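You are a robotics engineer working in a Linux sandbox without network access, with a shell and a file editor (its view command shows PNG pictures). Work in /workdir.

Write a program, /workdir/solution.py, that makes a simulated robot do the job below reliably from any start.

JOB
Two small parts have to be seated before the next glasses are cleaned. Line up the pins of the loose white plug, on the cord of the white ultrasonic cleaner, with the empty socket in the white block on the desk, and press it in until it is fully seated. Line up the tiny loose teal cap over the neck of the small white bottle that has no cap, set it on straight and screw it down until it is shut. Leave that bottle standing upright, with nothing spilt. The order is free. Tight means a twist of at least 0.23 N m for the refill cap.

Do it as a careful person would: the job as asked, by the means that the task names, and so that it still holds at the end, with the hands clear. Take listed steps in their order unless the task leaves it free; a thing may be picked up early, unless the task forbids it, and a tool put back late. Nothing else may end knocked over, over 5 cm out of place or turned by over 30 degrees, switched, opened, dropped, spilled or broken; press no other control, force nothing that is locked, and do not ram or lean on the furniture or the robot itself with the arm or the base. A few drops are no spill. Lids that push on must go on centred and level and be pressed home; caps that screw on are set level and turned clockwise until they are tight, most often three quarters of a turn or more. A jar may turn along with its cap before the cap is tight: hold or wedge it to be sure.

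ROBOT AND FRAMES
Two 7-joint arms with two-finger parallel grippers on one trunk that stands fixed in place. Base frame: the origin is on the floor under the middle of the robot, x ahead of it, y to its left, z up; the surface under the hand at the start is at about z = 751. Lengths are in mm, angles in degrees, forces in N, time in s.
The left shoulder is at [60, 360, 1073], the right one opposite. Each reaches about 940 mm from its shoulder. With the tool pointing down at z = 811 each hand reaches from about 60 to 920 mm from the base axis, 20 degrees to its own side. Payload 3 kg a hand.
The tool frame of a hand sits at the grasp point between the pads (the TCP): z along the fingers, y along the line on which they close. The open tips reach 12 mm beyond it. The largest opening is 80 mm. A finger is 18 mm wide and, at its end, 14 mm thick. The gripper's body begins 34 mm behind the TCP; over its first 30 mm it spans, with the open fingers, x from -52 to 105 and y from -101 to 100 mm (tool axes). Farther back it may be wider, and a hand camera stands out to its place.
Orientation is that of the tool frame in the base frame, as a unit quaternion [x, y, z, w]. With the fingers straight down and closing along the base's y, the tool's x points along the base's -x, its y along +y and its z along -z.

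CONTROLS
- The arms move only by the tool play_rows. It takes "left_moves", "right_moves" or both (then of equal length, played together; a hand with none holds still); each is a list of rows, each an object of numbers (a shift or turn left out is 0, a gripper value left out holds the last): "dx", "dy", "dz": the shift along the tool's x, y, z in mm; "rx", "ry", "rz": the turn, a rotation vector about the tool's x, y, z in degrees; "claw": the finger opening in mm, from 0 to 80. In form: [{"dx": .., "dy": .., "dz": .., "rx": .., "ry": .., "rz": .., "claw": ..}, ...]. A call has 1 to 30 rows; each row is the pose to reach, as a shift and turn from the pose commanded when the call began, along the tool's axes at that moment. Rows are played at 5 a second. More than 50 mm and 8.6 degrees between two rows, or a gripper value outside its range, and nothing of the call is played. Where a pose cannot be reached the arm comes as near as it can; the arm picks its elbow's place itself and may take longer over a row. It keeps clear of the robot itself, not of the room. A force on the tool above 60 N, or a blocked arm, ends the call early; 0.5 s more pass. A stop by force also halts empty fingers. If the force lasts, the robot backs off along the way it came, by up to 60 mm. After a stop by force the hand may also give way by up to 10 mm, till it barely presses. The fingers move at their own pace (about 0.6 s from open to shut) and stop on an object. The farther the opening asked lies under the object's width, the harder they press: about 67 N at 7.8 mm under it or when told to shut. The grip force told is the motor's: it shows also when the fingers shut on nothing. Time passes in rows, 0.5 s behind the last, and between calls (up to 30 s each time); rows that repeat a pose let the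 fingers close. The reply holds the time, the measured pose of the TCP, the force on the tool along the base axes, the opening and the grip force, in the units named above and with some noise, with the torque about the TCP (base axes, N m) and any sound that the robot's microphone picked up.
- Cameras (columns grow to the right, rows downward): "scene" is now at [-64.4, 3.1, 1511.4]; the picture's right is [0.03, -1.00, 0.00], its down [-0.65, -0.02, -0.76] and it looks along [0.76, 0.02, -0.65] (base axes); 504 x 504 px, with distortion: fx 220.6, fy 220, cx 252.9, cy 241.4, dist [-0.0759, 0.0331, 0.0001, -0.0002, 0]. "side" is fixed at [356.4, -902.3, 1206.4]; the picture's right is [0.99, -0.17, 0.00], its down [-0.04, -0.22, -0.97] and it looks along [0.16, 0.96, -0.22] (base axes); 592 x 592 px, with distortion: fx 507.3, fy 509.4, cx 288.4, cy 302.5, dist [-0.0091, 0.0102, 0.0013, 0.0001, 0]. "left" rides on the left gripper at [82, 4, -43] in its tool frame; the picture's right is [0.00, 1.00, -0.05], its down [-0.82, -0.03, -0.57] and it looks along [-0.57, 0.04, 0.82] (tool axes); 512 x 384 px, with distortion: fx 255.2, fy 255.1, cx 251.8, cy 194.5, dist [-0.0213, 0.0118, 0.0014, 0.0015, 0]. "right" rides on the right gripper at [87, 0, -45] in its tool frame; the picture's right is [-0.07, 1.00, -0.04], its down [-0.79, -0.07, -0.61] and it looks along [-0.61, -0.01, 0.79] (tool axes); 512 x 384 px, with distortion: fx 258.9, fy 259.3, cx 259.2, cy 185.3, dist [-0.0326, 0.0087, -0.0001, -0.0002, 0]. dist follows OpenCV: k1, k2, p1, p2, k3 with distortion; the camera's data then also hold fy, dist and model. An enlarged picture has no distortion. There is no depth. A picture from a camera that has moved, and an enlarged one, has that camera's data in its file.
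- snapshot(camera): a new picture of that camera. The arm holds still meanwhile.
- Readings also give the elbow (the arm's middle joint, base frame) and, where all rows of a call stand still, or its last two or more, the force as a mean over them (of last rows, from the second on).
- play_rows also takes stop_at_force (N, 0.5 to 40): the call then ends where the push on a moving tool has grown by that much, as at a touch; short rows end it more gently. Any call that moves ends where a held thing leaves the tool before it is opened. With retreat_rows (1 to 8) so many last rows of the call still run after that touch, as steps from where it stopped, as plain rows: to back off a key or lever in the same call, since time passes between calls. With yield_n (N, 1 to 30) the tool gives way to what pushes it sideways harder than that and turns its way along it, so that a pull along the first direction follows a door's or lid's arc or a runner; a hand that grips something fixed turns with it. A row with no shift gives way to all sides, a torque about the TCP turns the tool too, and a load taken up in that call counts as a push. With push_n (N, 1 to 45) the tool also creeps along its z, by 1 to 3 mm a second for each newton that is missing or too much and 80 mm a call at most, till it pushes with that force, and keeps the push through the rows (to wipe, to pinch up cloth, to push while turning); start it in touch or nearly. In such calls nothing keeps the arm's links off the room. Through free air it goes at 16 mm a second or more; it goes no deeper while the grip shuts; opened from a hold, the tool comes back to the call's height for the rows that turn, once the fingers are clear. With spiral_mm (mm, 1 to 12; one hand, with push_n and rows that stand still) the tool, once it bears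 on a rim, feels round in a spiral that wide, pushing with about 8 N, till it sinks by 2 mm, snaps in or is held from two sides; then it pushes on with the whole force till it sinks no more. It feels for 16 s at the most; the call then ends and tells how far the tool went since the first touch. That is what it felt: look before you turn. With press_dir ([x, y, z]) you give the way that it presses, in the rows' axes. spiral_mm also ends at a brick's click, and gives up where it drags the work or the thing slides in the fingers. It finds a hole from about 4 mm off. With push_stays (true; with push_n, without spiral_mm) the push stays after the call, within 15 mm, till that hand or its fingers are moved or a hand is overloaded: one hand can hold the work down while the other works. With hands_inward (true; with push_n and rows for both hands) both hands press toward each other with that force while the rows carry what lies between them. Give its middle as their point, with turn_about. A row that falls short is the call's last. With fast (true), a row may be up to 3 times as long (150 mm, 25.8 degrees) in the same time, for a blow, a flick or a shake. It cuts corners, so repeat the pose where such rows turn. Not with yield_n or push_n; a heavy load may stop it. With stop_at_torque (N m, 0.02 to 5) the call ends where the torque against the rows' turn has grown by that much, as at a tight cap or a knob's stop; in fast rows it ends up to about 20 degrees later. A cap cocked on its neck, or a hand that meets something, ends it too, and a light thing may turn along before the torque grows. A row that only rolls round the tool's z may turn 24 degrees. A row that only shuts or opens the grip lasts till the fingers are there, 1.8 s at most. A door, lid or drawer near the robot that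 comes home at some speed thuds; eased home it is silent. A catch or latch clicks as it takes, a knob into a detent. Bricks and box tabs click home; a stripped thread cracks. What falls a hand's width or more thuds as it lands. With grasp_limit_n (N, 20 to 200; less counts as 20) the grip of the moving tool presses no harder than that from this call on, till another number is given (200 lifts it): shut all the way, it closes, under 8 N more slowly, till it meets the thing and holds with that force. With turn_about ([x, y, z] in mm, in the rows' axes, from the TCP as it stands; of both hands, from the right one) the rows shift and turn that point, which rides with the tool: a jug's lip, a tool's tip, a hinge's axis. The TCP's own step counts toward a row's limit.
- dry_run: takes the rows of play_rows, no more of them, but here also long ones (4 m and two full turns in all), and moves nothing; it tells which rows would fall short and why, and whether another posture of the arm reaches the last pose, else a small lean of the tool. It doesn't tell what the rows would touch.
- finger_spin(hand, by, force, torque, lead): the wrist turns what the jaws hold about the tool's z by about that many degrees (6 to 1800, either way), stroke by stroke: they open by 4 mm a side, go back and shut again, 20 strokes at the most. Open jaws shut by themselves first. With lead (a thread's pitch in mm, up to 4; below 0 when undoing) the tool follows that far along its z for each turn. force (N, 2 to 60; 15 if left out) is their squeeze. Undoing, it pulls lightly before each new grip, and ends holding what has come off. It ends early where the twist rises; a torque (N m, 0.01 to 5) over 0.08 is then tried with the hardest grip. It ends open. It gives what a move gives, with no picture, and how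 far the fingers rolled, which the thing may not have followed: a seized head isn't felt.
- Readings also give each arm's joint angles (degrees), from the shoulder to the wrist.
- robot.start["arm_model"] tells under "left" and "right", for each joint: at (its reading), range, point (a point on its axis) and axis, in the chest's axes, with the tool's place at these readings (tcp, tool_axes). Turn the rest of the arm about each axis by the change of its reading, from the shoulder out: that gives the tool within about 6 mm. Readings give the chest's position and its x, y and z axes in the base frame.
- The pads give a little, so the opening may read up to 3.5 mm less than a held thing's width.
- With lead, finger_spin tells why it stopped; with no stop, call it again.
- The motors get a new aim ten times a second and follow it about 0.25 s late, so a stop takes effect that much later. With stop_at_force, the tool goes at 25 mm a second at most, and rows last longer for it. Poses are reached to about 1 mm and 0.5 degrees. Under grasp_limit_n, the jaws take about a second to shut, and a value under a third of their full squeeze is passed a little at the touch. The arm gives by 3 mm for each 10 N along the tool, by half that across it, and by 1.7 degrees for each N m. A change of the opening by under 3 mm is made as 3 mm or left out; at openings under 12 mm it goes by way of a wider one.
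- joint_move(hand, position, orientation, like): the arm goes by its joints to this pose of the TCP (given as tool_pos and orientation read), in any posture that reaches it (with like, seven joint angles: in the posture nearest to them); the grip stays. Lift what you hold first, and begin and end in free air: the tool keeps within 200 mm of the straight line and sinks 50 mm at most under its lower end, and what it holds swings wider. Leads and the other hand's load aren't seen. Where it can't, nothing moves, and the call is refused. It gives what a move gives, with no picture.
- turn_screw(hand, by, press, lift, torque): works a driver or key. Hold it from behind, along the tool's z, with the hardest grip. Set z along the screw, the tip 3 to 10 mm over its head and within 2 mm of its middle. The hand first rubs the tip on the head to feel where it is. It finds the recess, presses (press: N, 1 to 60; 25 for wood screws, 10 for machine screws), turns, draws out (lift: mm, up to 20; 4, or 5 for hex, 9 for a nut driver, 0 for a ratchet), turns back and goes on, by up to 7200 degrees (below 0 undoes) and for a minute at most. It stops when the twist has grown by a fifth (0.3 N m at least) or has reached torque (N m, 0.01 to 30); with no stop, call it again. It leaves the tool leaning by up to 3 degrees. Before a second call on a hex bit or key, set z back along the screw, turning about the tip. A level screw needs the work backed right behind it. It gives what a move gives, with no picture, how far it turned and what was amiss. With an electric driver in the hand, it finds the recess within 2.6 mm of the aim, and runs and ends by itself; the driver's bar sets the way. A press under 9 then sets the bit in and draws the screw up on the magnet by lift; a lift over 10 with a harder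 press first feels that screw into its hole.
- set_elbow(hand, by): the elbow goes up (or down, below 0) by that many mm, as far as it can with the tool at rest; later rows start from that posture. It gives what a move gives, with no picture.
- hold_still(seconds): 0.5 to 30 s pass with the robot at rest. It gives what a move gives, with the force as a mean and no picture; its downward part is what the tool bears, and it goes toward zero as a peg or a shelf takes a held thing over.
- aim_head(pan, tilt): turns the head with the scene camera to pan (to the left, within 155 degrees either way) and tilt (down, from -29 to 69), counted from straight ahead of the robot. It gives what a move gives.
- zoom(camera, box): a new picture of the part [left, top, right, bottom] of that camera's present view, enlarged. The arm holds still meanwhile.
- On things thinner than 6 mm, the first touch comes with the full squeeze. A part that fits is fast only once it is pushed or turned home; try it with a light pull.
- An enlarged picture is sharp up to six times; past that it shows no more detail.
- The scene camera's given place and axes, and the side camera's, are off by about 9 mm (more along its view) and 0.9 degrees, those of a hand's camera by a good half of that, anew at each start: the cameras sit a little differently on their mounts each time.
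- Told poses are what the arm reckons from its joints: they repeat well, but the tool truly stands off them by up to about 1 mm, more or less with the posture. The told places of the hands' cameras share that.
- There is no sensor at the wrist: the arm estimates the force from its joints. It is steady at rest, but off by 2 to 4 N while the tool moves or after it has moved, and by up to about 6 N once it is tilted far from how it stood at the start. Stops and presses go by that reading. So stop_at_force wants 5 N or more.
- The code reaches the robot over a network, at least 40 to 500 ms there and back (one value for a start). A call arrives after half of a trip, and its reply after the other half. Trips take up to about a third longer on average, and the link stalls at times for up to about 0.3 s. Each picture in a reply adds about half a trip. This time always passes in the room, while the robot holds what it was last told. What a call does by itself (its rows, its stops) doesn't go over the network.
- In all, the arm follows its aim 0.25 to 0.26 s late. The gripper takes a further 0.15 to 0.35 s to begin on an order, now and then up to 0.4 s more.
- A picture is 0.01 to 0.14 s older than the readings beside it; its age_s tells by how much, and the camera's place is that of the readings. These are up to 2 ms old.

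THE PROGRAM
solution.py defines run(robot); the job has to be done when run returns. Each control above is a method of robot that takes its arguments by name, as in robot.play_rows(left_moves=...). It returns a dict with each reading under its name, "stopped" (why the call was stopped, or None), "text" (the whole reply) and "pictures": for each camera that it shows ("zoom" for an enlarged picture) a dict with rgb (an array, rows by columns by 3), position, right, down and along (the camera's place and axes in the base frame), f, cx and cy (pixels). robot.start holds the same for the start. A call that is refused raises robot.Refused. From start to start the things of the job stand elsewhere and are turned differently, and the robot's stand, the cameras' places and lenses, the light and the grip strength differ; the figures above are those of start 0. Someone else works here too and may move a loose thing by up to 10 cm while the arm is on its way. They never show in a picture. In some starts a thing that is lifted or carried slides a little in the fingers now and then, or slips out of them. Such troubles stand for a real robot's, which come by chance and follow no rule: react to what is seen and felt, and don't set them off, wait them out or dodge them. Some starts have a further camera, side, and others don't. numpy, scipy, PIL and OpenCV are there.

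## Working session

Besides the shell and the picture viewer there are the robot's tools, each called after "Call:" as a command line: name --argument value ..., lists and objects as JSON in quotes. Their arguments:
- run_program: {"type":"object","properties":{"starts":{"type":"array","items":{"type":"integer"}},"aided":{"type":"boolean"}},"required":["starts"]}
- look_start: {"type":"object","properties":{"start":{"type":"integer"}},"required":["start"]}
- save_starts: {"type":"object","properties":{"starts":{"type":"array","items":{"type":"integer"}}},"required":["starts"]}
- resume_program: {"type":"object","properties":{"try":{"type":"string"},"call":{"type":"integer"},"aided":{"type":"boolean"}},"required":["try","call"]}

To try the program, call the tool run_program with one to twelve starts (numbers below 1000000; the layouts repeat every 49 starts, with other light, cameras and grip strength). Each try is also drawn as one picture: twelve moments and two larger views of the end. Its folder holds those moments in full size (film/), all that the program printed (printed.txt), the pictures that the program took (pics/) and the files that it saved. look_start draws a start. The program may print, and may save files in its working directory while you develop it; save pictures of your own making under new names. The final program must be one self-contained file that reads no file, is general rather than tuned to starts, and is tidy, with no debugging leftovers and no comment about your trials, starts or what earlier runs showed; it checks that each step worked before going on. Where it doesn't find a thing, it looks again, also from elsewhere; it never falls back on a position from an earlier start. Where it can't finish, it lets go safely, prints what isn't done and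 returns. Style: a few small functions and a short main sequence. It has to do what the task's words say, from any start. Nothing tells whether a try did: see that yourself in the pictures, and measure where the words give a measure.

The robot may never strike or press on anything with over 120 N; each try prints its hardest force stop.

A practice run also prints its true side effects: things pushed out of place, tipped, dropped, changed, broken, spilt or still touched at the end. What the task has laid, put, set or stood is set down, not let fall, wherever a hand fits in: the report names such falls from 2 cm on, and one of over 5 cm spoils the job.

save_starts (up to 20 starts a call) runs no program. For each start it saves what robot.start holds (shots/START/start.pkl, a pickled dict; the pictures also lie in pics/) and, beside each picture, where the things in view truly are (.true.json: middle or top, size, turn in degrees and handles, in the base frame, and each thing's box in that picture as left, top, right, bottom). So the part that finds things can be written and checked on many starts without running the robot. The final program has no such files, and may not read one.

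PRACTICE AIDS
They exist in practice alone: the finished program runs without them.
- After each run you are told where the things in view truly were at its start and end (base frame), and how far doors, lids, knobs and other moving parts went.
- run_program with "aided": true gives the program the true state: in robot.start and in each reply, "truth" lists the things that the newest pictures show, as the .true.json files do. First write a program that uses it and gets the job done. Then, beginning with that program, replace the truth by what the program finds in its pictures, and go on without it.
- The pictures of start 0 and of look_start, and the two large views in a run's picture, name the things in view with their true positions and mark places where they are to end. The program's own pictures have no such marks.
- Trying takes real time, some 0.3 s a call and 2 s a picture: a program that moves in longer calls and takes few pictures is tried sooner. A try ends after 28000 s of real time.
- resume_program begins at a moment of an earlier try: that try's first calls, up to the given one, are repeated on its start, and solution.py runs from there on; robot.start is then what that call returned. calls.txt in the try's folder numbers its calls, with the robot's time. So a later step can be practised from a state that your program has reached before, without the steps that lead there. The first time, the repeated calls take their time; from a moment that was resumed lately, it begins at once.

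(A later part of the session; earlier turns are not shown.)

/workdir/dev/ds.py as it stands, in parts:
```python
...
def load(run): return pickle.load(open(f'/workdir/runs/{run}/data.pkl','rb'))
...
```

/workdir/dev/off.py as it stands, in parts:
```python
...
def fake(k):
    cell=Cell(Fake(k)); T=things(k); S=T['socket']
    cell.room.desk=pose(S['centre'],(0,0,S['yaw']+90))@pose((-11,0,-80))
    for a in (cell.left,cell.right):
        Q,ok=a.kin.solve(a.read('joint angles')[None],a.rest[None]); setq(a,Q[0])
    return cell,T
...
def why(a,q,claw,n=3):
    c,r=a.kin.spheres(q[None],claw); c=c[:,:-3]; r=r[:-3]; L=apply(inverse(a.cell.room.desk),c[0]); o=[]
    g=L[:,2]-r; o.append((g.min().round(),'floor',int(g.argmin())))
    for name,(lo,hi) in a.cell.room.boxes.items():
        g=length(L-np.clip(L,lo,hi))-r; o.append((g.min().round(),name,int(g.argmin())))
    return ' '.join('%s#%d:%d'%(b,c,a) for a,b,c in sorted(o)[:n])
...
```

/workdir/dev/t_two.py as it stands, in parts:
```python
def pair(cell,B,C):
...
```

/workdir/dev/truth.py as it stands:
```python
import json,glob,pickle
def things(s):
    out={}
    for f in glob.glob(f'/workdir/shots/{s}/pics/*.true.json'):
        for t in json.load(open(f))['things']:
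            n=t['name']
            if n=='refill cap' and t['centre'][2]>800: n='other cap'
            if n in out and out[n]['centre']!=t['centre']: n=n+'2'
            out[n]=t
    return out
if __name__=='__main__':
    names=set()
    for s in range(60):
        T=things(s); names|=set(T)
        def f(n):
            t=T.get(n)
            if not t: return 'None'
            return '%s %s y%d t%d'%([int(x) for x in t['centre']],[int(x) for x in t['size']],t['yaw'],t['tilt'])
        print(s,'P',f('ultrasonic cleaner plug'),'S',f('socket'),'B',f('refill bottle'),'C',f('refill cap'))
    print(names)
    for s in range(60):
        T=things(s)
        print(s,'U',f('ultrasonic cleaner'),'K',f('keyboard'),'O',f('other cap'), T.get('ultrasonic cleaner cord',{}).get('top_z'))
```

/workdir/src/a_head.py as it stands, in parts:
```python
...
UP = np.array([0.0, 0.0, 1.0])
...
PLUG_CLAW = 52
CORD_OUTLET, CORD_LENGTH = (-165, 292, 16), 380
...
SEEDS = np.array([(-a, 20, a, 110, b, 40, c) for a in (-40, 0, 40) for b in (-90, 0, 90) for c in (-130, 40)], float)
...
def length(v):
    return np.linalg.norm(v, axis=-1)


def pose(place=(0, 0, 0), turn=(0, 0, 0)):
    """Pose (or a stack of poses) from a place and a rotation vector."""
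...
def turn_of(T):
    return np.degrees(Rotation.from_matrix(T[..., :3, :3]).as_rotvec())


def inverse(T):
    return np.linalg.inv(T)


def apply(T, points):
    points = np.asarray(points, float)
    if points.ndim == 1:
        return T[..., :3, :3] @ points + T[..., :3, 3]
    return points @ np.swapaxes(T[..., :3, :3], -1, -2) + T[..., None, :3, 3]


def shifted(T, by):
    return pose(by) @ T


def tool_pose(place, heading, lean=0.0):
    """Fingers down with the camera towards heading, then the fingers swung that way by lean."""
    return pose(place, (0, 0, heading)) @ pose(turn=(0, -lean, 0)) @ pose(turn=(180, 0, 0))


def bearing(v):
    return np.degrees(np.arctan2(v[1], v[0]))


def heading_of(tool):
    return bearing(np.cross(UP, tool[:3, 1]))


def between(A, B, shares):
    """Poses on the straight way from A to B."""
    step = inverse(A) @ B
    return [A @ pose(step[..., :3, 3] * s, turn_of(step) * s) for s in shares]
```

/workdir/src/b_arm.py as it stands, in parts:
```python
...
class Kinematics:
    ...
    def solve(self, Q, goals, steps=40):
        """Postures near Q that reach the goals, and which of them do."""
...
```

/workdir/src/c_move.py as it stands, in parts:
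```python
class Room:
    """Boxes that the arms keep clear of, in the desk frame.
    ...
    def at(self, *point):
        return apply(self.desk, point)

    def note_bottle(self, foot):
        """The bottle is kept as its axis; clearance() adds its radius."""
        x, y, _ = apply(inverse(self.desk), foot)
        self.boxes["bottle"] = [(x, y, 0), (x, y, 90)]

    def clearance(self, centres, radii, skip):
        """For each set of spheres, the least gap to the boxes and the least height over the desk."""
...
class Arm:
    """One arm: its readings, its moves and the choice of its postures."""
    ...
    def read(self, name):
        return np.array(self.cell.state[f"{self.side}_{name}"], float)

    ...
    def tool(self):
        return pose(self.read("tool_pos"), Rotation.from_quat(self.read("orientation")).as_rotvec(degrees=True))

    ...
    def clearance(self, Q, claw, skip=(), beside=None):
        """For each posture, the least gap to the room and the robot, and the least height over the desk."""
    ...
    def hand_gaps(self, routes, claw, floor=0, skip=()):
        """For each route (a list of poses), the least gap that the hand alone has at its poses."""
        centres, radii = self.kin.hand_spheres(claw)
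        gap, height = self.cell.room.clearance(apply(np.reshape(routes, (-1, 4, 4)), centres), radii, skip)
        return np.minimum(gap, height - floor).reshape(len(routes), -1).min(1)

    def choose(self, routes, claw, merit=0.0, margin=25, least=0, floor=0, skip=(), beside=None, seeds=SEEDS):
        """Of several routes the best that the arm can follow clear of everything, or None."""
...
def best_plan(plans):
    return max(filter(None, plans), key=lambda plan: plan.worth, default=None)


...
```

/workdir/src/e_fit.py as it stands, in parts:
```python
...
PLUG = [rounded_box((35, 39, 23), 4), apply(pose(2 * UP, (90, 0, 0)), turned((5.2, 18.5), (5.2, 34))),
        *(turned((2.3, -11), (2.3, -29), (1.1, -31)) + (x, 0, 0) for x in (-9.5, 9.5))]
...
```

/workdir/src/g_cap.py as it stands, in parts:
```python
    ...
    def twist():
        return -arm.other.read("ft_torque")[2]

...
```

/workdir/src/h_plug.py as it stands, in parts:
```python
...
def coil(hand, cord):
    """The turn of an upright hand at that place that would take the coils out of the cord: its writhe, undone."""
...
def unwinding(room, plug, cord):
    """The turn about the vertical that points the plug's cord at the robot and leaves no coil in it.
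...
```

Call:
resume_program --try "041_start37" --call 94 --aided true

```text
start 37: the program ran to its end; ended at 631 s after 342 calls; force stops 0; side effects: none; picture: runs/046_start37/film.png
truly, at the start (base frame, mm): ultrasonic cleaner plug middle [580.0, 35.0, 760.0], turned -104.0 degrees; socket middle [825.0, -130.0, 819.0], turned -86.0 degrees; refill bottle middle [426.0, 176.0, 791.0], turned 172.0 degrees; keyboard middle [797.0, 194.0, 1027.0], turned -84.0 degrees; cleaner lid middle [614.0, 252.0, 832.0], turned to -0.0 degrees (shut 0.0, open 98.0); cleaner start button middle [556.0, 188.0, 823.0], slid to -0.0 (shut 0.0, open 2.0); ultrasonic cleaner middle [603.0, 251.0, 781.0], turned -86.0 degrees; refill cap middle [535.0, 534.0, 840.0], turned -61.0 degrees; refill cap middle [424.0, -40.0, 746.0], turned -30.0 degrees; ultrasonic cleaner cord middle [589.0, 60.0, 778.0]; empty refill bottle middle [535.0, 534.0, 792.0], turned -61.0 degrees; reading glasses middle [755.0, 162.0, 762.0], turned -78.0 degrees; lens brush middle [627.0, 499.0, 746.0], turned -66.0 degrees
truly, at the end (base frame, mm): ultrasonic cleaner plug middle [579.0, 33.0, 760.0], turned -104.0 degrees; socket middle [825.0, -130.0, 819.0], turned -86.0 degrees; refill bottle middle [426.0, 176.0, 791.0], turned 172.0 degrees; refill cap middle [535.0, 534.0, 840.0], turned -61.0 degrees; measuring jug middle [337.0, 615.0, 811.0], turned -77.0 degrees; empty refill bottle middle [535.0, 534.0, 792.0], turned -61.0 degrees
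truly, parts that move: cleaner lid turns from 0 (shut) to 98 (open) degrees: -0 at the start, -0 to -0 on the way, -0 at the end; cleaner start button slides from 0 (shut) to 2 (open) mm: -0 at the start, -0 to -0 on the way, -0 at the end; reading glasses left temple turns from 84 (shut) to 0 (open) degrees: 0 at the start, 0 to 0 on the way, 0 at the end; reading glasses right temple turns from 88 (shut) to 0 (open) degrees: 0 at the start, 0 to 0 on the way, 0 at the end; monitor screen turns from 0 (shut) to 15 (open) degrees: -0 at the start, -0 to -0 on the way, -0 at the end; desk lamp switch slides from 0 (shut) to 2 (open) mm: -0 at the start, -0 to -0 on the way, -0 at the end; top pedestal drawer slides from 0 (shut) to 455 (open) mm: 0 at the start, 0 to 0 on the way, 0 at the end; computer power button slides from 0 (shut) to 2 (open) mm: -0 at the start, -0 to -0 on the way, -0 at the end
```

```bash
cd /workdir; r=$(ls runs | tail -1); grep -E "NOTE|CLEANER|Trace" runs/$r/log.txt; python dev/s3.py $r >/dev/null
```

```text
NOTE start -> at [0. 0.] yaw 0 roll -2 pitch 28 arch 5/54 10/50 6/50
NOTE (50, 0, 0) -> at [ 12. -20.] yaw -35 roll 51 pitch 29 arch -50/25 -47/25 -44/27
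NOTE (90, 0, 0) -> at [22. -1.] yaw -16 roll -1 pitch 28 arch -10/55 -12/50 -21/49
NOTE (90, 40, 0) -> at [ 26. -17.] yaw -25 roll -1 pitch 28 arch -16/56 -25/46 -35/47
NOTE (90, 0, 50) -> at [17. 31.] yaw 6 roll -2 pitch 27 arch -1/58 -3/51 -10/49
NOTE (140, 20, 30) no plan
NOTE (140, 20, 30) -> at [17. 31.] yaw 6 roll -3 pitch 28 arch -1/57 -3/50 -10/49
NOTE (0, 0, 0) -> at [ 2. -0.] yaw -0 roll -2 pitch 28 arch 0/57 4/51 0/51
CLEANER moved [0. 0. 0.]Traceback (most recent call last):
  File "/workdir/dev/s3.py", line 23, in <module>
    row=[label(top(inverse(D['desk'])@e['plug'],apply(inverse(D['desk']),e['r'])),r[9:]+':%d'%i) for i,e in enumerate(D.get('cord',[])) if 'plug' in e][:N]
                           ~^^^^^^^^
KeyError: 'desk'
```

View /tmp/m.png

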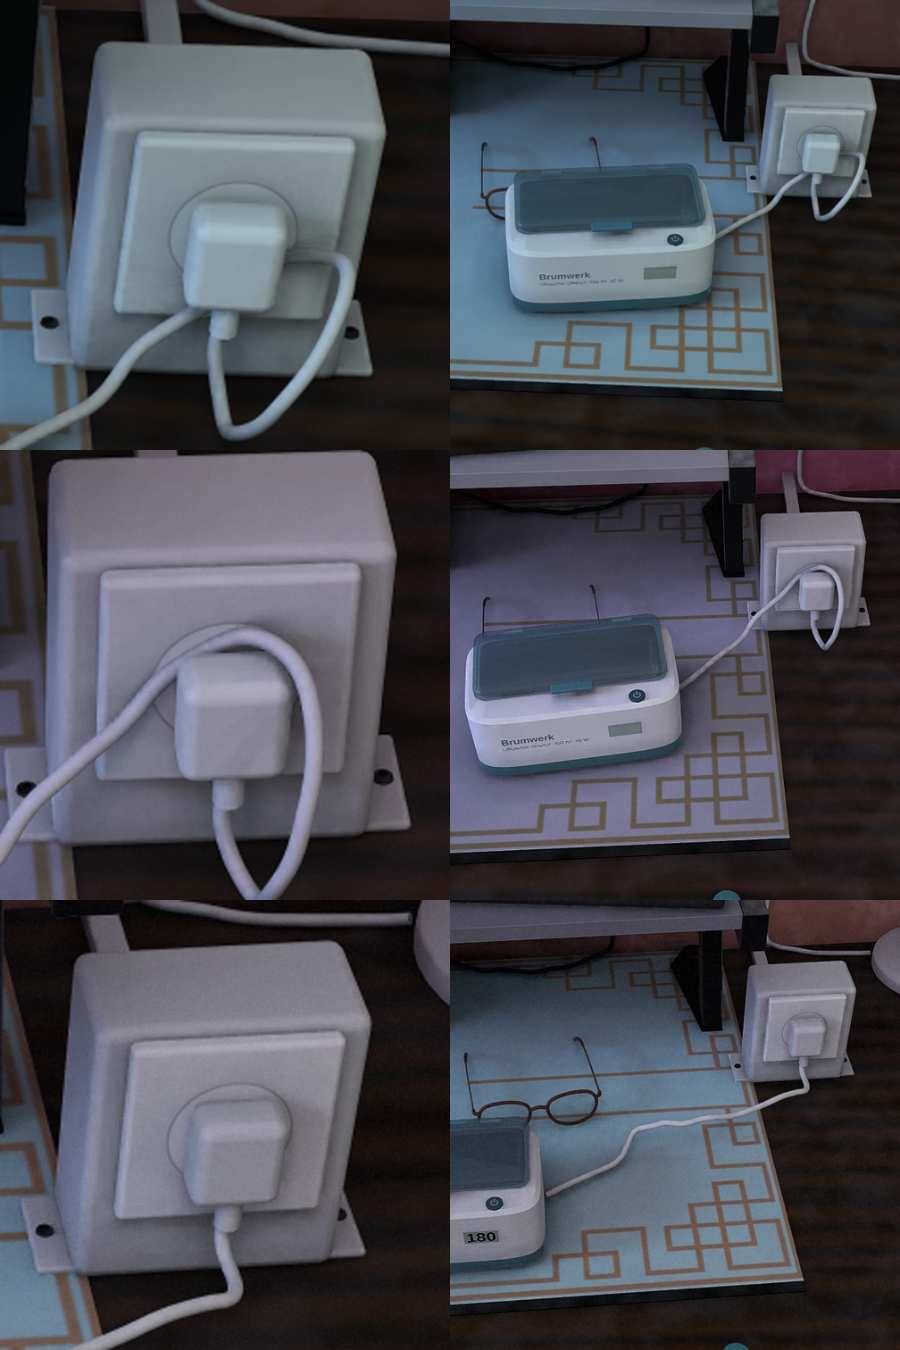

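```bash
cd /workdir && for f in runs/0[2-4]*/long.txt; do if grep -q "^  after" $f; then echo $(dirname $f | cut -c6-) snaps $(grep -c "snap'" $f) $(grep "snap'" $f | grep -o "{.*" | cut -c1-50) $(grep "^  after" $f | grep -o "(\[[0-9.]*" | tr -d '([' | tr '\n' ' '); fi; done; cat > /tmp/w.py <<'EOF'
exec(open('/workdir/dev/off.py').read())
room=Room(); room.desk=np.eye(4)
for k in sorted(int(f[17:-4]) for f in glob.glob('/workdir/dev/cord[0-9]*.pkl')):
    P,c=pickle.load(open(f'/workdir/dev/cord{k}.pkl','rb'))
    u=unwinding(room,P,c); a=np.degrees(np.unwrap(np.radians(bearing((c[::-1]-P[:3,3]).T))))
    print(k,'coil',round(u),'wind',round(180-a[-1]),'off',round(u-coil(P[:3,3],c)),end=' | ')
EOF
python /tmp/w.py
```

```text
036_start3 snaps 1 {'push_n': 30} ['heard: snap'] 835.0 849.0
036_start38 snaps 1 {'push_n': 30} ['heard: snap'] 770.0 783.0
036_start4 snaps 1 {'push_n': 30} ['heard: snap'] 888.0 902.0
037_start1 snaps 1 {'push_n': 30} ['heard: snap'] 847.0 861.0
037_start13 snaps 1 {'push_n': 30} ['heard: snap'] 896.0 909.0
037_start20 snaps 1 {'push_n': 18} ['heard: snap'] 886.0 900.0
037_start33 snaps 1 {'push_n': 18} ['heard: snap'] 817.0 830.0
041_start36 snaps 1 {'push_n': 30} ['heard: snap'] 911.0 924.0
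041_start39 snaps 1 {'push_n': 40} ['heard: snap'] 954.0 968.0
041_start43 snaps 1 {'push_n': 30} ['heard: snap'] 827.0 841.0
041_start9 snaps 1 {'push_n': 40} ['heard: snap'] 865.0 972.0 958.0 972.0
045_start0 snaps 1 {'push_n': 40} ['heard: snap'] 831.0 845.0
045_start13 snaps 0 892.0 909.0
045_start18 snaps 0 777.0 796.0 777.0 796.0
0 coil -308 wind 53 off -12 | 1 coil -172 wind -171 off 67 | 3 coil 249 wind 249 off 9 | 4 coil -262 wind -262 off 22 | 8 coil -130 wind -129 off 78 | 9 coil -294 wind 65 off -86 | 13 coil 310 wind 310 off -32 | 17 coil -171 wind 192 off -98 | 18 coil 306 wind 306 off -93 | 20 coil -253 wind 107 off -66 | 22 coil -253 wind 107 off -7 | 23 coil -50 wind -50 off 92 | 28 coil 298 wind -62 off -3 | 32 coil -302 wind 58 off -58 | 33 coil 27 wind 27 off -35 | 34 coil -214 wind -214 off 83 | 35 coil -204 wind 156 off -20 | 36 coil 320 wind 317 off 49 | 37 coil -342 wind 378 off -777 | 38 coil -152 wind -152 off 58 | 39 coil -309 wind 51 off -20 | 40 coil -165 wind 195 off -132 | 42 coil -108 wind -108 off 31 | 43 coil 330 wind 331 off -62 | 44 coil 78 wind 78 off -83 | 45 coil -157 wind -157 off 56 | 46 coil -153 wind -153 off 61 | 48 coil -170 wind 190 off -30 | 
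```

```bash
cd /workdir && cp -r src src_bak_045 && cat > src/h_plug.py <<'EOF'
# ---------------------------------------------------------------- the plug

def seat_of(room, out=0.0):
    """The plug's pose in the socket, cord down, or that far out of it."""
    return room.desk @ pose((-11.5 - out, 0, 80), (0, 0, -90)) @ pose(turn=(90, 0, 0))


def about(point, turn):
    """The motion that turns things about a point, by a rotation vector."""
    return pose(point, turn) @ pose(-point)


def coil(hand, cord):
    """The turn of an upright hand at that place that would take the coils out of the cord: its writhe, undone."""
    far = np.outer(np.geomspace(3, 3000, 150), UP)
    line = np.r_[hand + far[::-1], np.linspace(hand, cord[0] + 10 * UP, 10)[:-1],
                 cord + np.linspace(10 * UP, 0, len(cord)), cord[-1] - far]
    steps, apart = np.gradient(line, axis=0), line[:, None] - line
    return -np.degrees(((np.cross(steps[:, None], steps) * apart).sum(2) / (length(apart) ** 3 + 1)).sum() / 2)


def unwindings(room, plug, cord, beside):
    """Turns about the vertical, with their merits, that point the plug's cord at the robot and free it of the hand.

    The first undoes all coils; a coil on the cleaner's side may also be pulled out into a twist.
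    beside tells where the hand comes down, as the cord may arch right over the plug.
    """
    hand = apply(plug, (beside, 0, 0))
    turns = np.arange(-720, 721, 360) - bearing(plug[:3, 1] @ room.desk[:3, :3])
    coiled, wound = coil(hand, cord), 180 - np.unwrap(bearing((cord[::-1] - hand).T), period=360)[-1]
    turns = np.unique([turns[abs(turns - wanted).argmin()] for wanted in (coiled, max(coiled, wound))])
    unwindings.coil = coiled  # DEBUG
    return [(turn, -((turn - coiled) / 250) ** 2) for turn in turns]


def way_in(grasp, aside=0):
    """Poses that bring the hand down beside a grasp and then over to it, so that a finger pushes the cord away."""
    return [grasp @ pose((0, aside, -100)), grasp @ pose((0, aside, -32)), grasp]


def hindrance(arm, grasp, cord, claw=PLUG_CLAW):
    """How badly the hand gets into the cord, or its fingertips into other things, on the way to a grasp."""
    tips = apply(grasp, [(0, side * (claw / 2 + 7), 2) for side in (1, -1)])
    swept = np.concatenate([apply(inverse(grasp), cord) + back * UP for back in range(0, 100, 6)])
    depths = (arm.kin.hand[:, 3] + 5 - cdist(swept, arm.kin.hand[:, :3])).reshape(17, -1).max(1)
    return depths.clip(0).sum() / 40 + max(0, 4 - np.min(arm.cell.room.clearance(tips[None], 11, ())))


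def sidesteps(grasp, cord):
    """How far to either side of a grasp the hand has to come down, for the cord never to get between its fingers."""
    x, y, z = apply(inverse(grasp), cord).T
    passing, reach = (abs(x) < 11) & (z < 12), PLUG_CLAW / 2 + 14
    if (abs(y[passing & (z > -26)]) < reach - 3).any():
        return set()
    free = [aside for aside in range(-56, 57, 4) if (abs(y[passing & (z <= -26)] - aside) > reach + 5).all()]
    return {min(side, key=abs) for side in ([a for a in free if a <= 0], [a for a in free if a >= 0]) if side}


def side_grasps(plug, slants):
    """Ways to take the plug by its sides: tool pose, the plug's pose in the hand, and merit.

    The closing fingers swivel the plug square to them, but they do not roll it.
    """
    level = np.clip(np.degrees(np.arctan(plug[2, 0] / plug[2, 2])), -22, 22)
    for swivel, roll in itertools.product((0, 12, -12, 22, -22), {0, level * (abs(level) > 10)}):
        for slant, way_round in itertools.product(slants, (1, -1)):
            grip = pose(turn=(0, roll, 0)) @ tool_pose((0, 0, 0), 90 * way_round, -slant * way_round) @ pose(-7 * UP)
            yield about(plug[:3, 3], swivel * UP) @ plug @ grip, inverse(grip), -(swivel / 25) ** 2 - (roll / 16) ** 2


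def end_grasps(plug):
    """The same for taking it by its ends, beside the cord."""
    for slant, way_round in itertools.product(range(0, 360, 10), (0, 180)):
        grip = tool_pose(2 * UP, way_round, slant) @ pose(-19.5 * UP)
        yield plug @ grip, inverse(grip), -1 - 3 * grip[2, 2] ** 8


def reaches(cell, grasps, cord):
    """The same for those of the grasps that keep clear of the cord, with the way in for the tool pose."""
    for grasp, held, merit in grasps:
        if grasp[2, 2] < 0 and cell.right.hand_gaps([[grasp]], PLUG_CLAW)[0] > 3:
            for aside in sidesteps(grasp, cord):
                yield way_in(grasp, aside), held, merit - hindrance(cell.right, grasp, cord) - (aside / 35) ** 2


def elbow_room(room, spot):
    """The merit of a spot in the desk frame, by its distance from the bottle."""
    return min(0, length(np.subtract(spot, room.boxes["bottle"][0])) - 170) / 30


def plan_plugging(cell, plug, cord):
    """A plan that takes the plug, swings it round over the open desk and brings it to the socket, or None."""
    room, routes, merits = cell.room, [], []
    turns = {side: unwindings(room, plug, cord, 20 * side) for side in (-1, 0, 1)}
    for way, held, merit in reaches(cell, side_grasps(plug, range(10, 70, 8)), cord):
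        merit -= ((np.degrees(np.arccos(-held[2, 2])) - 40) / 30) ** 2
        side = np.sign(round((inverse(way[2]) @ way[1])[1, 3]) * held[1, 0])
        for (turn, ease), spot, short in itertools.product(turns[side], SWING_SPOTS, (0, 45)):
            swings = heading_of(way[2]) + np.linspace(0, turn - np.clip(turn, -short, short), 4)
            routes.append([*way, shifted(way[2], 20 * UP), *(tool_pose(room.at(*spot) + 85 * UP, h) for h in swings),
                           *(seat_of(room, out) @ inverse(held) for out in (50, 0))])
            merits.append(merit + ease + elbow_room(room, spot) - short / 200)
    return best_plan(arm.choose(routes, PLUG_CLAW, merits, margin=20, least=3) for arm in cell.arms if routes)


def resting_places(room, plug, cord):
    """Poses on the open desk that the springy cord will put up with, and their merits.

    They lie on an arc round the cleaner, with the plug turned a little out of its coil and its pins down.
    """
    turn, moved = min(unwindings(room, plug, cord, beside)[0][0] for beside in (-15, 15)), []
    for arc in range(-70, 50, 12):
        ease = np.sign(turn) * np.clip(abs(turn - arc) - 200, 0, 40)
        place = about(cord[-1], arc * UP) @ about(cord[5], ease * UP) @ plug
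        spot = (inverse(room.desk) @ place)[:3, 3]
        moved.append((place, elbow_room(room, spot) - (length(spot - (-190, 100, 25)) / 80) ** 2))
    for place, merit in sorted(moved, key=lambda pair: -pair[1])[:3]:
        upright = pose(place[:3, 3], (bearing(place[:3, 1]) - 90) * UP) @ pose(turn=(22, 0, 0))
        for rest in (*between(place, upright, (0, 0.3, 0.6, 1)), *upright @ pose(turn=np.outer((-40, -20, 20), (1, 0, 0)))):
            drop = apply(rest, np.concatenate(PLUG))[:, 2].min() - room.desk[2, 3] - 1
            yield shifted(rest, -drop * UP), merit - length(turn_of(inverse(upright) @ rest)) / 20


def plan_shifting(cell, plug, cord):
    """A plan that lays the plug where it is easier to take, or None."""
    places, routes, merits = list(resting_places(cell.room, plug, cord)), [], []
    for way, held, merit in reaches(cell, (*side_grasps(plug, range(0, 360, 10)), *end_grasps(plug)), cord):
        for rest, room_there in places:
            put = rest @ inverse(held)
            routes.append([*way, shifted(way[2], 15 * UP), shifted(put, 15 * UP), put, put @ pose(-75 * UP)])
            merits.append(merit + room_there - max(0, cell.room.desk[2, 3] + 17 - put[2, 3]))
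    return best_plan(arm.choose(routes, PLUG_CLAW, merits, margin=20, least=3) for arm in cell.arms if routes)


def plan_dragging(cell, cord):
    """A plan that draws the plug by its cord, in an arc round the cleaner, out to the open desk, or None."""
    outlet, routes, merits = cell.room.at(*CORD_OUTLET), [], []
    arc = bearing(cell.room.at(-195, 100, 0) - outlet) - bearing(cord[0] - outlet)
    for k, skew, way_round, lean in itertools.product(range(12, 70, 6), (0, 20, -20), (0, 180), range(-50, 51, 10)):
        place = np.maximum(cord[k], (-np.inf, -np.inf, outlet[2]))
        grasp = tool_pose(place, bearing(cord[k + 3] - cord[k - 3]) + skew + way_round, lean)
        drawn = [about(outlet, arc * share * UP) @ grasp for share in (0, 1 / 3, 2 / 3, 1)]
        routes.append([grasp @ pose(-75 * UP), *drawn, drawn[-1] @ pose(-75 * UP)])
        merits.append(-hindrance(cell.right, grasp, cord, 36) - k / 50 - abs(skew) / 40 - length(place - cord[k]) / 5)
    return best_plan(arm.choose(routes, 36, merits, margin=20, least=3) for arm in cell.arms)


EOF
sed -i 's/^CORD_OUTLET, CORD_LENGTH = .*/&\nSWING_SPOTS = (-180, 55, 0), (-195, 100, 0), (-240, 110, 0)/' src/a_head.py
cat > /tmp/a.py <<'EOF'
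exec(open('/workdir/dev/off.py').read())
ks=[int(a) for a in sys.argv[1:]] or sorted(int(f[17:-4]) for f in glob.glob('/workdir/dev/cord[0-9]*.pkl'))
def desc(p,cord,plug):
    if not p: return 'NONE'
    a=p.arm; g,h=a.clearance(p.postures,PLUG_CLAW); i=int(np.minimum(g,h).argmin()); G=p.route[2]
    sw=np.diff(np.unwrap([heading_of(T) for T in p.route],period=360)).sum()
    return '%.1f %s %s lean %.0f hind %.1f aside %.0f swing %.0f [%d %s]'%(p.worth,a.side[0],'side' if abs(G[:3,1]@plug[:3,0])>.7 else 'END',np.degrees(np.arccos(-G[2,2])),hindrance(a,G,cord),(inverse(G)@p.route[1])[1,3],sw,i,why(a,p.postures[i],PLUG_CLAW,1))
for k in ks:
    cell,T=fake(k); room=cell.room; room.note_bottle(np.array(T['refill bottle']['centre']))
    P,c=pickle.load(open(f'/workdir/dev/cord{k}.pkl','rb')); plug=room.desk@P; cord=apply(room.desk,c)
    t=time.time(); p=plan_plugging(cell,plug,cord); t1=time.time()-t
    print(k,'D',desc(p,cord,plug),'%.0fs'%t1,end=' ')
    if not p or p.worth<0.8:
        t=time.time(); p=plan_shifting(cell,plug,cord); print('| S',desc(p,cord,plug),p and apply(inverse(room.desk),p.route[-2][:3,3]).round(),'%.0fs'%(time.time()-t),end='')
    print(flush=True)
EOF
python /tmp/a.py
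```

```text
0 D -3.3 r side lean 60 hind 2.3 aside 0 swing 74 [2 floor#20:11] 2s | S 0.8 l END lean 51 hind 0.0 aside 0 swing -2 [5 floor#2:24] [-184.  157.   44.] 1s
1 D NONE 0s | S NONE None 0s
3 D 1.6 r side lean 1 hind 0.0 aside 0 swing 249 [9 block#0:25] 6s 
4 D 0.2 r side lean 29 hind 0.0 aside -0 swing -240 [9 block#18:9] 1s | S 1.6 r side lean 41 hind 0.0 aside -0 swing -38 [5 floor#20:25] [-164.  155.   35.] 1s
8 D NONE 0s | S -0.4 l side lean 52 hind 0.0 aside 0 swing -58 [2 glasses#3:6] [-165.   84.   32.] 0s
9 D 0.8 r side lean 6 hind 0.0 aside 0 swing 62 [4 shelf end#26:21] 11s | S 2.4 r side lean 6 hind 0.0 aside -0 swing -30 [2 floor#0:41] [-200.   53.   37.] 1s
13 D NONE 1s | S 1.6 r side lean 17 hind 0.2 aside 4 swing 29 [0 shelf end#11:36] [-207.  177.   37.] 1s
17 D NONE 0s | S -0.4 r side lean 40 hind 0.0 aside 0 swing -18 [2 floor#2:9] [-211.  171.   39.] 1s
18 D NONE 0s | S 1.2 r END lean 52 hind 0.0 aside 0 swing -50 [5 floor#10:24] [-180.   80.   44.] 1s
20 D 1.2 r side lean 56 hind 0.0 aside 0 swing -242 [2 floor#20:15] 4s 
22 D 1.7 r side lean 24 hind 0.0 aside 0 swing -253 [9 block#20:14] 2s 
23 D NONE 0s | S 0.8 l END lean 53 hind 0.1 aside 0 swing -34 [2 floor#10:19] [-196.   98.   44.] 3s
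28 D NONE 0s | S 1.0 r side lean 26 hind 0.0 aside 0 swing 29 [0 shelf end#11:17] [-185.  178.   37.] 1s
32 D NONE 0s | S -4.9 r side lean 55 hind 3.9 aside -0 swing 19 [2 floor#20:10] [-209.  175.   39.] 1s
33 D NONE 0s | S NONE None 0s
34 D 0.0 r side lean 40 hind 0.0 aside 0 swing -203 [9 block#18:5] 0s | S 1.1 r side lean 44 hind 0.0 aside -0 swing -59 [2 glasses#1:8] [-214.  102.   35.] 1s
35 D 1.6 r side lean 33 hind 0.0 aside 0 swing -216 [9 block#18:14] 6s 
36 D NONE 0s | S 0.9 r END lean 20 hind 0.0 aside 0 swing 78 [0 shelf#26:19] [-186.  138.   44.] 1s
37 D -2.0 r side lean 14 hind 0.6 aside 56 swing 30 [9 block#0:20] 5s | S 1.0 l END lean 46 hind 0.0 aside -0 swing -14 [2 floor#2:22] [-190.  132.   46.] 1s
38 D 2.5 l side lean 2 hind 0.0 aside 0 swing -153 [9 shelf end#30:22] 2s 
39 D NONE 0s | S -3.5 r side lean 55 hind 1.6 aside 0 swing -4 [0 lamp#28:5] [-180.  176.   39.] 1s
40 D NONE 12s | S 2.5 r side lean 30 hind 0.0 aside 0 swing 35 [2 cleaner#2:22] [-185.  129.   37.] 1s
42 D 1.5 r side lean 26 hind 0.0 aside 0 swing -120 [1 cleaner#19:17] 1s 
43 D NONE 0s | S 1.5 r END lean 51 hind 0.0 aside 0 swing 54 [5 floor#10:24] [-207.   91.   44.] 1s
44 D NONE 0s | S -1.2 r END lean 43 hind 1.2 aside -0 swing -46 [2 floor#22:8] [-178.   92.   46.] 1s
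45 D NONE 0s | S 0.6 r side lean 51 hind 0.0 aside 0 swing -58 [2 temples#2:4] [-189.   64.   34.] 1s
46 D NONE 2s | S 1.5 r side lean 42 hind 0.0 aside 0 swing -46 [0 shelf#22:16] [-170.  106.   35.] 1s
48 D 1.2 r side lean 35 hind 0.0 aside 0 swing -182 [2 cleaner#2:16] 7s 
```

```bash
cd /workdir && cat > /tmp/b.py <<'EOF'
exec(open('/workdir/dev/off.py').read())
from collections import Counter
def diag(arm,routes,claw,merit=0,margin=20,least=3,**k):
    routes=np.array(routes); gap=arm.hand_gaps(routes,claw); ok=gap>least
    if arm.side=='left':
        G=np.array([arm.hand_gaps(routes[:,i:i+1],claw) for i in range(routes.shape[1])]); print('  routes',len(routes),'hand ok',ok.sum(),'per pose',(G>least).sum(1),'best merit',np.array(merit)[ok].max().round(1) if ok.any() else None)
    if not ok.any(): return
    order=np.argsort(-np.where(ok,merit,-99))[:min(60,ok.sum())]; now=arm.read('joint angles')
    index=np.repeat(order,len(SEEDS)+1); Q=np.tile([now,*SEEDS],(len(order),1)); out=[]
    for step in range(4*routes.shape[1]-3):
        goals,=between(routes[index,step//4],routes[index,(step+3)//4],[step%4/4])
        Q,keep=arm.kin.solve(Q,goals,5 if step else 20); g,h=arm.clearance(Q,claw); c=np.minimum(g,h)>least
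        if (keep&c).sum()<0.6*len(Q): out.append('%.2f:%d>%d ik%s %s'%(step/4,len(Q),(keep&c).sum(),dict(Counter((np.minimum(Q-arm.kin.low,arm.kin.high-Q).argmin(1)[~keep]+1).tolist()).most_common(2)),dict(Counter(why(arm,q,claw,1).split(':')[0] for q in Q[keep&~c][:40]).most_common(2))))
        Q,index=Q[keep&c],index[keep&c]
        if not len(Q): break
    print('  ',arm.side,len(Q),' | '.join(out))
Arm.choose=diag
for a in sys.argv[1:]:
    k=int(a[1:]); cell,T=fake(k); room=cell.room; room.note_bottle(np.array(T['refill bottle']['centre']))
    P,c=pickle.load(open(f'/workdir/dev/cord{k}.pkl','rb')); plug=room.desk@P; cord=apply(room.desk,c)
    print(a,'plug',P[:3,3].round(),P[2,:3],'bottle',np.round(room.boxes['bottle'][0]),'desk',room.desk[:3,3].round())
    dict(p=plan_plugging,s=plan_shifting,d=lambda c,p,k:plan_dragging(c,k))[a[0]](cell,plug,cord)
EOF
python /tmp/b.py s1 d1 s33 d33 p13 p17 p40 p39 p46
```

```text
s1 plug [ 26. 205.  28.] [-0.    0.48  0.88] bottle [-480.  427.    0.] desk [ 850. -240.  744.]
d1 plug [ 26. 205.  28.] [-0.    0.48  0.88] bottle [-480.  427.    0.] desk [ 850. -240.  744.]
  routes 660 hand ok 12 per pose [ 83  17 102 360 482 563] best merit -1.1
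   left 0 0.00:228>127 ik{7: 45, 4: 28} {'shelf#30': 12} | 1.00:80>44 ik{4: 23, 2: 3} {'cleaner#30': 10} | 3.50:7>3 ik{7: 1} {'cleaner#30': 3} | 3.75:3>1 ik{7: 1} {'cleaner#30': 1} | 4.00:1>0 ik{7: 1} {}
   right 135 
s33 plug [ 35. 188.  31.] [0.06 0.21 0.98] bottle [-432.  418.    0.] desk [ 819. -145.  740.]
d33 plug [ 35. 188.  31.] [0.06 0.21 0.98] bottle [-432.  418.    0.] desk [ 819. -145.  740.]
  routes 660 hand ok 75 per pose [118 144 267 384 531 531] best merit -0.9
   left 374 
   right 354 
p13 plug [-163.  163.   29.] [-0.03  0.46  0.89] bottle [-384.  393.    0.] desk [ 898. -230.  741.]
  routes 216 hand ok 54 per pose [120 204 216 216 216 216 216 216 126 126] best merit -0.5
   left 0 0.00:1026>486 ik{4: 396, 7: 138} {} | 6.50:89>47 ik{7: 42} {} | 6.75:47>16 ik{7: 31} {} | 7.00:16>0 ik{7: 16} {}
   right 0 0.00:1026>408 ik{7: 534, 4: 84} {} | 4.25:390>196 ik{7: 194} {} | 4.50:196>30 ik{7: 166} {} | 4.75:30>6 ik{7: 24} {} | 7.75:6>3 ik{6: 3} {} | 8.00:3>0 ik{2: 3} {}
p17 plug [-216.  173.   29.] [ 0.55 -0.47  0.69] bottle [-407.  213.    0.] desk [ 908. -172.  740.]
  routes 156 hand ok 0 per pose [144 156 156 156 156 156 156 156   0   0] best merit None
p40 plug [-278.  174.   33.] [-0.02  0.01  1.  ] bottle [-418.  269.    0.] desk [ 973. -152.  750.]
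  routes 540 hand ok 288 per pose [516 468 540 540 540 540 540 540 360 360] best merit -0.3
   left 0 4.00:394>150 ik{4: 244} {} | 7.50:60>0 ik{4: 60} {}
   right 0 8.75:520>260 ik{4: 256, 2: 4} {} | 9.00:260>0 ik{4: 251, 2: 9} {}
p39 plug [-189.  191.   24.] [ 0.01 -0.7   0.71] bottle [-512.  361.    0.] desk [ 957. -254.  751.]
  routes 36 hand ok 0 per pose [24 36 36 24 36 36 36 36  0  0] best merit None
p46 plug [-61. 131.  29.] [-0.01  0.47  0.88] bottle [-319.  387.    0.] desk [906. -79. 749.]
  routes 126 hand ok 78 per pose [114 114 126  78 126 126 126 126 126 126] best merit -0.4
   left 0 8.00:192>0 ik{4: 190, 2: 2} {}
   right 0 0.00:1140>561 ik{4: 384, 2: 102} {} | 2.00:114>0 ik{4: 114} {}
```

```bash
cd /workdir && ls shots | sort -n | tr '\n' ' '; cat > /tmp/r.py <<'EOF'
exec(open('/workdir/dev/off.py').read())
o=[]
for k in sorted(map(int,os.listdir('/workdir/shots'))):
    try: cell,T=fake(k)
    except Exception as e: print(k,'x',e); continue
    s=cell.room.at(0,0,80); d=[length(s-a.kin.points[1]) for a in cell.arms]
    o.append((round(min(d)),k,s.round().tolist(),round(max(d)),round(turn_of(cell.room.desk)[2])))
for x in sorted(o)[::-1][:14]: print(x)
print([(k,k%49,s) for _,k,s,_,_ in sorted(o,key=lambda x:x[1]%49) if k>48 or any(j>48 and j%49==k for _,j,*_ in o)])
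EOF
python /tmp/r.py; grep -h "survey" runs/0[2-4]*start{1,50,106,8,133,35,134,36,144,46}/log.txt 2>/dev/null | cut -c1-60
```

```text
0 1 2 3 4 5 6 7 8 9 10 11 12 13 14 15 16 17 18 19 20 21 22 23 24 25 26 27 28 29 30 31 32 33 34 35 36 37 38 39 40 41 42 43 44 45 46 47 48 49 50 51 52 53 54 55 56 57 58 59 (968, 23, [941.0, -50.0, 819.0], 1004, 5)
(967, 40, [973.0, -152.0, 830.0], 1075, 0)
(958, 48, [947.0, -92.0, 828.0], 1025, 4)
(956, 58, [961.0, -150.0, 834.0], 1063, 2)
(955, 9, [961.0, -150.0, 834.0], 1063, 2)
(949, 54, [962.0, -184.0, 836.0], 1080, 0)
(949, 5, [962.0, -184.0, 836.0], 1080, 0)
(945, 14, [926.0, -77.0, 821.0], 1002, 6)
(936, 57, [911.0, -53.0, 832.0], 976, 7)
(936, 25, [927.0, -104.0, 831.0], 1013, 1)
(936, 8, [911.0, -53.0, 832.0], 976, 7)
(935, 39, [957.0, -254.0, 831.0], 1114, -4)
(926, 28, [910.0, -97.0, 819.0], 998, 3)
(924, 46, [906.0, -79.0, 829.0], 984, 4)
[(0, 0, [834.0, -199.0, 831.0]), (49, 0, [834.0, -199.0, 831.0]), (1, 1, [850.0, -240.0, 824.0]), (50, 1, [850.0, -240.0, 824.0]), (2, 2, [795.0, -154.0, 821.0]), (51, 2, [795.0, -154.0, 821.0]), (3, 3, [838.0, -127.0, 827.0]), (52, 3, [838.0, -127.0, 827.0]), (4, 4, [891.0, -167.0, 824.0]), (53, 4, [891.0, -167.0, 824.0]), (5, 5, [962.0, -184.0, 836.0]), (54, 5, [962.0, -184.0, 836.0]), (6, 6, [788.0, -202.0, 824.0]), (55, 6, [788.0, -202.0, 824.0]), (7, 7, [801.0, -227.0, 832.0]), (56, 7, [801.0, -227.0, 832.0]), (8, 8, [911.0, -53.0, 832.0]), (57, 8, [911.0, -53.0, 832.0]), (9, 9, [961.0, -150.0, 834.0]), (58, 9, [961.0, -150.0, 834.0]), (10, 10, [790.0, -198.0, 824.0]), (59, 10, [790.0, -198.0, 824.0])]
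#55 survey  socket [ 860.6 -240.9  824.9] yaw -88.3 [ 0.9  1
#53 survey  socket [ 860.  -240.4  824.7] yaw -87.7 [-0.1  1
#56 survey  socket [921.9 -51.9 831.7] yaw -83.1 [ 1.4  2.8 
#59 survey  socket [ 821.2 -270.6  823.3] yaw -91.5 [-1.1 -1
#48 survey  socket [ 922.9 -293.9  827.7] yaw -95.8 [ 2.  -2
#56 survey  socket [ 923.1 -293.   827.9] yaw -96.3 [-0.6  1
#54 survey  socket [916.3 -78.1 828.8] yaw -86.1 [  0.6  -0.
```

```bash
cd /workdir && cat > /tmp/r.py <<'EOF'
exec(open('/workdir/dev/off.py').read())
for k in (23,40,48,9):
    cell,T=fake(k); a=cell.right; room=cell.room
    if k==23: p=a.kin.points; print(length(p[3]-p[1]),length(p[5]-p[3]),length(a.kin.tool[:3,3]-p[5]))
    for low in (35,27):
        a.kin.low[3]=low; o=[]
        for slant in (10,18,26,34,42,50,58):
            held=inverse(tool_pose((0,0,0),90,-slant)@pose(-7*UP))
            o.append(next((out for out in range(0,30) if a.kin.solve(SEEDS,(seat_of(room,out)@inverse(held))[None],60)[1].any()),None))
        p=[]
        for lean,h in itertools.product((85,75,65),(0,15)):
            tip=room.desk@tool_pose((-23,0,80),h,lean)@pose(-12*UP)
            p.append(next((x for x in range(30,-20,-1) if a.kin.solve(SEEDS,shifted(tip,x*room.desk[:3,0])[None],60)[1].any()),None))
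        print(k,low,o,p)
EOF
python /tmp/r.py; grep -B3 -A12 "^  near" runs/041_start9/long.txt | tail -16 | cut -c1-170;  grep -A22 "^  press with" runs/041_start9/long.txt | tail -20 | cut -c1-170
```

```text
326.5748459388751 392.7998981669929 224.91340555867276
23 35 [14, 17, 12, 10, 13, 20, None] [4, -2, 1, -19, 5, -4]
23 27 [11, 13, 9, 7, 10, 17, None] [8, 1, 5, -18, 7, 1]
40 35 [14, 17, 11, 10, 12, 20, None] [4, -2, 0, -16, 5, -1]
40 27 [11, 13, 8, 7, 9, 17, None] [7, 2, 4, -13, 8, 3]
48 35 [5, 8, 2, 0, 2, 10, 23] [14, 8, 10, -10, 14, 9]
48 27 [2, 4, 0, 0, 0, 7, 20] [17, 11, 13, -7, 17, 12]
9 35 [4, 7, 0, 0, 0, 7, 19] [16, 11, 11, -1, 17, 13]
9 27 [0, 3, 0, 0, 0, 4, 17] [19, 15, 15, 1, 20, 16]
   #333 play_ r 485.9 [915.5, -152.5, 836.6] F [-0.8, 3.0, -1.6] Tz -0.05 -0.21 gap 36.0 26.3 [  29.   76.  -30.   61.   -8.   -8. -138.]  
   #334 play_ r 487.1 [916.2, -152.4, 835.9] F [0.7, 3.0, -1.5] Tz -0.04 -0.13 gap 36.0 26.0 [  28.   76.  -29.   61.   -8.   -8. -138.]  
   #335 play_ r 488.2 [916.1, -153.2, 836.5] F [1.3, 3.2, -1.5] Tz -0.05 -0.19 gap 36.0 26.0 [  28.   76.  -28.   61.   -9.   -8. -139.]  
  near 488.2 [916.1, -153.2, 836.5] F [1.3, 3.2, -1.5] gap 36.0 ([933.0, -153.0, 834.0], -88.0, 91) ([972.0, -150.0, 834.0], -88.0, 90)
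   #336 play_ r 491.0 [930.3, -151.3, 836.3] F [2.1, 1.9, -2.0] Tz -0.01 -0.11 gap 36.0 25.6 [  25.   79.  -27.   52.   -9.   -4. -139.] {'stop_at_force': 8} ["stopped in
  touch 12.5 491.0 [930.3, -151.3, 836.3] F [2.1, 1.9, -2.0] gap 36.0 ([947.0, -151.0, 833.0], -88.0, 91)
   #337 play_ r 492.8 [935.9, -150.9, 836.8] F [-9.0, 3.1, -1.9] Tz -0.02 -0.4 gap 36.0 25.6 [  24.   81.  -25.   48.  -10.   -2. -140.] {'stop_at_force': 15} 
  in 6.9 492.8 [935.9, -150.9, 836.8] F [-9.0, 3.1, -1.9] gap 36.0 ([952.0, -151.0, 834.0], -88.0, 91)
   #338 play_ r 494.6 [935.9, -150.8, 836.7] F [-0.6, 2.0, -1.6] Tz -0.02 -0.36 gap 56.0 0.1 [  24.   81.  -26.   48.  -10.   -2. -140.]  
   #339 play_ r 496.4 [879.1, -154.3, 874.3] F [1.4, 2.5, -1.1] Tz -0.02 -0.24 gap 56.0 0.0 [  35.   65.  -33.   80.  -10.  -15. -136.]  
#339 insert_plug   
   #340 joint r 498.7 [786.0, -163.7, 894.2] F [1.1, 1.8, -0.5] Tz -0.02 -0.11 gap 56.0 0.0 [  29.   42.  -22.  102.  -46.   -5. -124.]  
   #341 joint r 500.2 [722.8, -100.4, 960.9] F [1.3, 0.5, -1.0] Tz -0.02 -0.04 gap 56.0 0.1 [  30.   27.  -15.  108.  -79.    6. -112.]  
   #342 joint r 501.8 [726.2, 3.0, 1047.8] F [0.5, 0.8, -1.7] Tz 0.05 -0.13 gap 56.0 0.1 [  37.   26.  -11.   99. -105.   19.  -88.]  
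   #343 joint r 503.2 [784.7, 33.6, 1014.9] F [0.6, 0.7, -0.9] Tz 0.03 -0.13 gap 56.0 0.1 [  32.   39.    0.   85. -125.   37.  -60.]  
   #344 joint r 504.6 [844.1, -56.5, 909.7] F [0.9, 1.7, -1.1] Tz 0.02 -0.18 gap 56.0 0.1 [  18.   53.   10.   79. -137.   48.  -44.]  
  touch 10.4 512.7 [915.6, -148.3, 834.5] F [-0.1, 1.1, 0.0] gap 0.0 ([953.0, -151.0, 834.0], -90.0, 90)
   #348 play_ r 515.7 [918.3, -148.0, 834.1] F [-18.4, -5.1, 3.9] Tz 0.01 0.09 gap 0.0 1.6 [   9.   74.   16.   55. -143.   47.  -42.] {'push_n': 18} 
  press 18 7.7 515.7 [918.3, -148.0, 834.1] F [-18.4, -5.1, 3.9] gap 0.0 ([953.0, -151.0, 834.0], -90.0, 90)
   #349 play_ r 518.7 [919.5, -148.4, 833.7] F [-32.3, -7.4, 5.5] Tz -0.01 0.03 gap 0.0 2.1 [   9.   74.   16.   54. -143.   47.  -42.] {'push_n': 30} 
  press 30 6.5 518.7 [919.5, -148.4, 833.7] F [-32.3, -7.4, 5.5] gap 0.0 ([954.0, -151.0, 834.0], -90.0, 90)
   #350 play_ r 521.7 [923.9, -148.5, 833.7] F [-39.7, -9.3, 6.8] Tz 0.04 0.02 gap 0.0 1.5 [   9.   76.   16.   52. -142.   46.  -43.] {'push_n': 40} ['heard: snap']
  press 40 2.1 521.7 [923.9, -148.5, 833.7] F [-39.7, -9.3, 6.8] gap 0.0 ([958.0, -151.0, 834.0], -89.0, 90)
   #351 play_ r 524.7 [923.9, -148.5, 833.7] F [-39.5, -9.3, 7.0] Tz 0.03 0.0 gap 0.0 1.4 [   9.   76.   16.   52. -142.   46.  -43.] {'push_n': 40} 
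   #352 play_ r 526.6 [877.4, -149.7, 834.8] F [2.2, 0.2, -1.0] Tz 0.04 -0.09 gap 0.0 1.9 [  10.   64.   14.   73. -143.   53.  -35.]  
  after 526.6 [877.4, -149.7, 834.8] F [2.2, 0.2, -1.0] gap 0.0 ([958.0, -151.0, 834.0], -89.0, 90) ([972.0, -150.0, 834.0], -88.0, 90)
   #353 play_ r 528.0 [877.3, -149.8, 834.6] F [1.6, 0.7, -2.2] Tz 0.04 -0.13 gap 79.8 0.1 [  10.   64.   14.   73. -143.   53.  -35.]  
#353 press_plug   
   #354 joint r 530.0 [815.2, -159.3, 935.4] F [1.7, 1.3, -3.1] Tz 0.0 -0.35 gap 79.8 0.0 [  14.   43.   11.   96. -131.   63.  -37.]  
   #355 joint r 531.4 [718.9, -164.7, 1019.6] F [2.1, 1.8, -2.4] Tz 0.02 -0.45 gap 79.8 0.0 [  20.   24.   10.  114. -113.   70.  -37.]  
   #356 joint r 532.8 [614.5, -211.9, 1086.0] F [3.0, 0.1, -2.8] Tz -0.03 -0.39 gap 79.8 0.0 [ 30.   5.   3. 126. -85.  76. -33.]  
   #357 joint r 534.3 [536.7, -314.4, 1113.2] F [2.6, 0.7, -1.1] Tz 0.01 -0.36 gap 79.8 0.1 [ 36.  -9. -12. 130. -55.  80. -24.]  
   #358 joint r 535.8 [467.4, -408.3, 1139.8] F [1.8, 0.9, -0.7] Tz -0.01 -0.23 gap 79.8 0.0 [ 21. -23. -14. 132. -29.  82. -18.]  
   #359 joint r 537.4 [399.8, -480.3, 1200.0] F [0.1, 0.3, -0.6] Tz 0.01 -0.08 gap 79.8 0.0 [ -6. -37. -10. 134.  -6.  83. -14.]  
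   #360 zoom scene
#360 socket_is_empty False  
```

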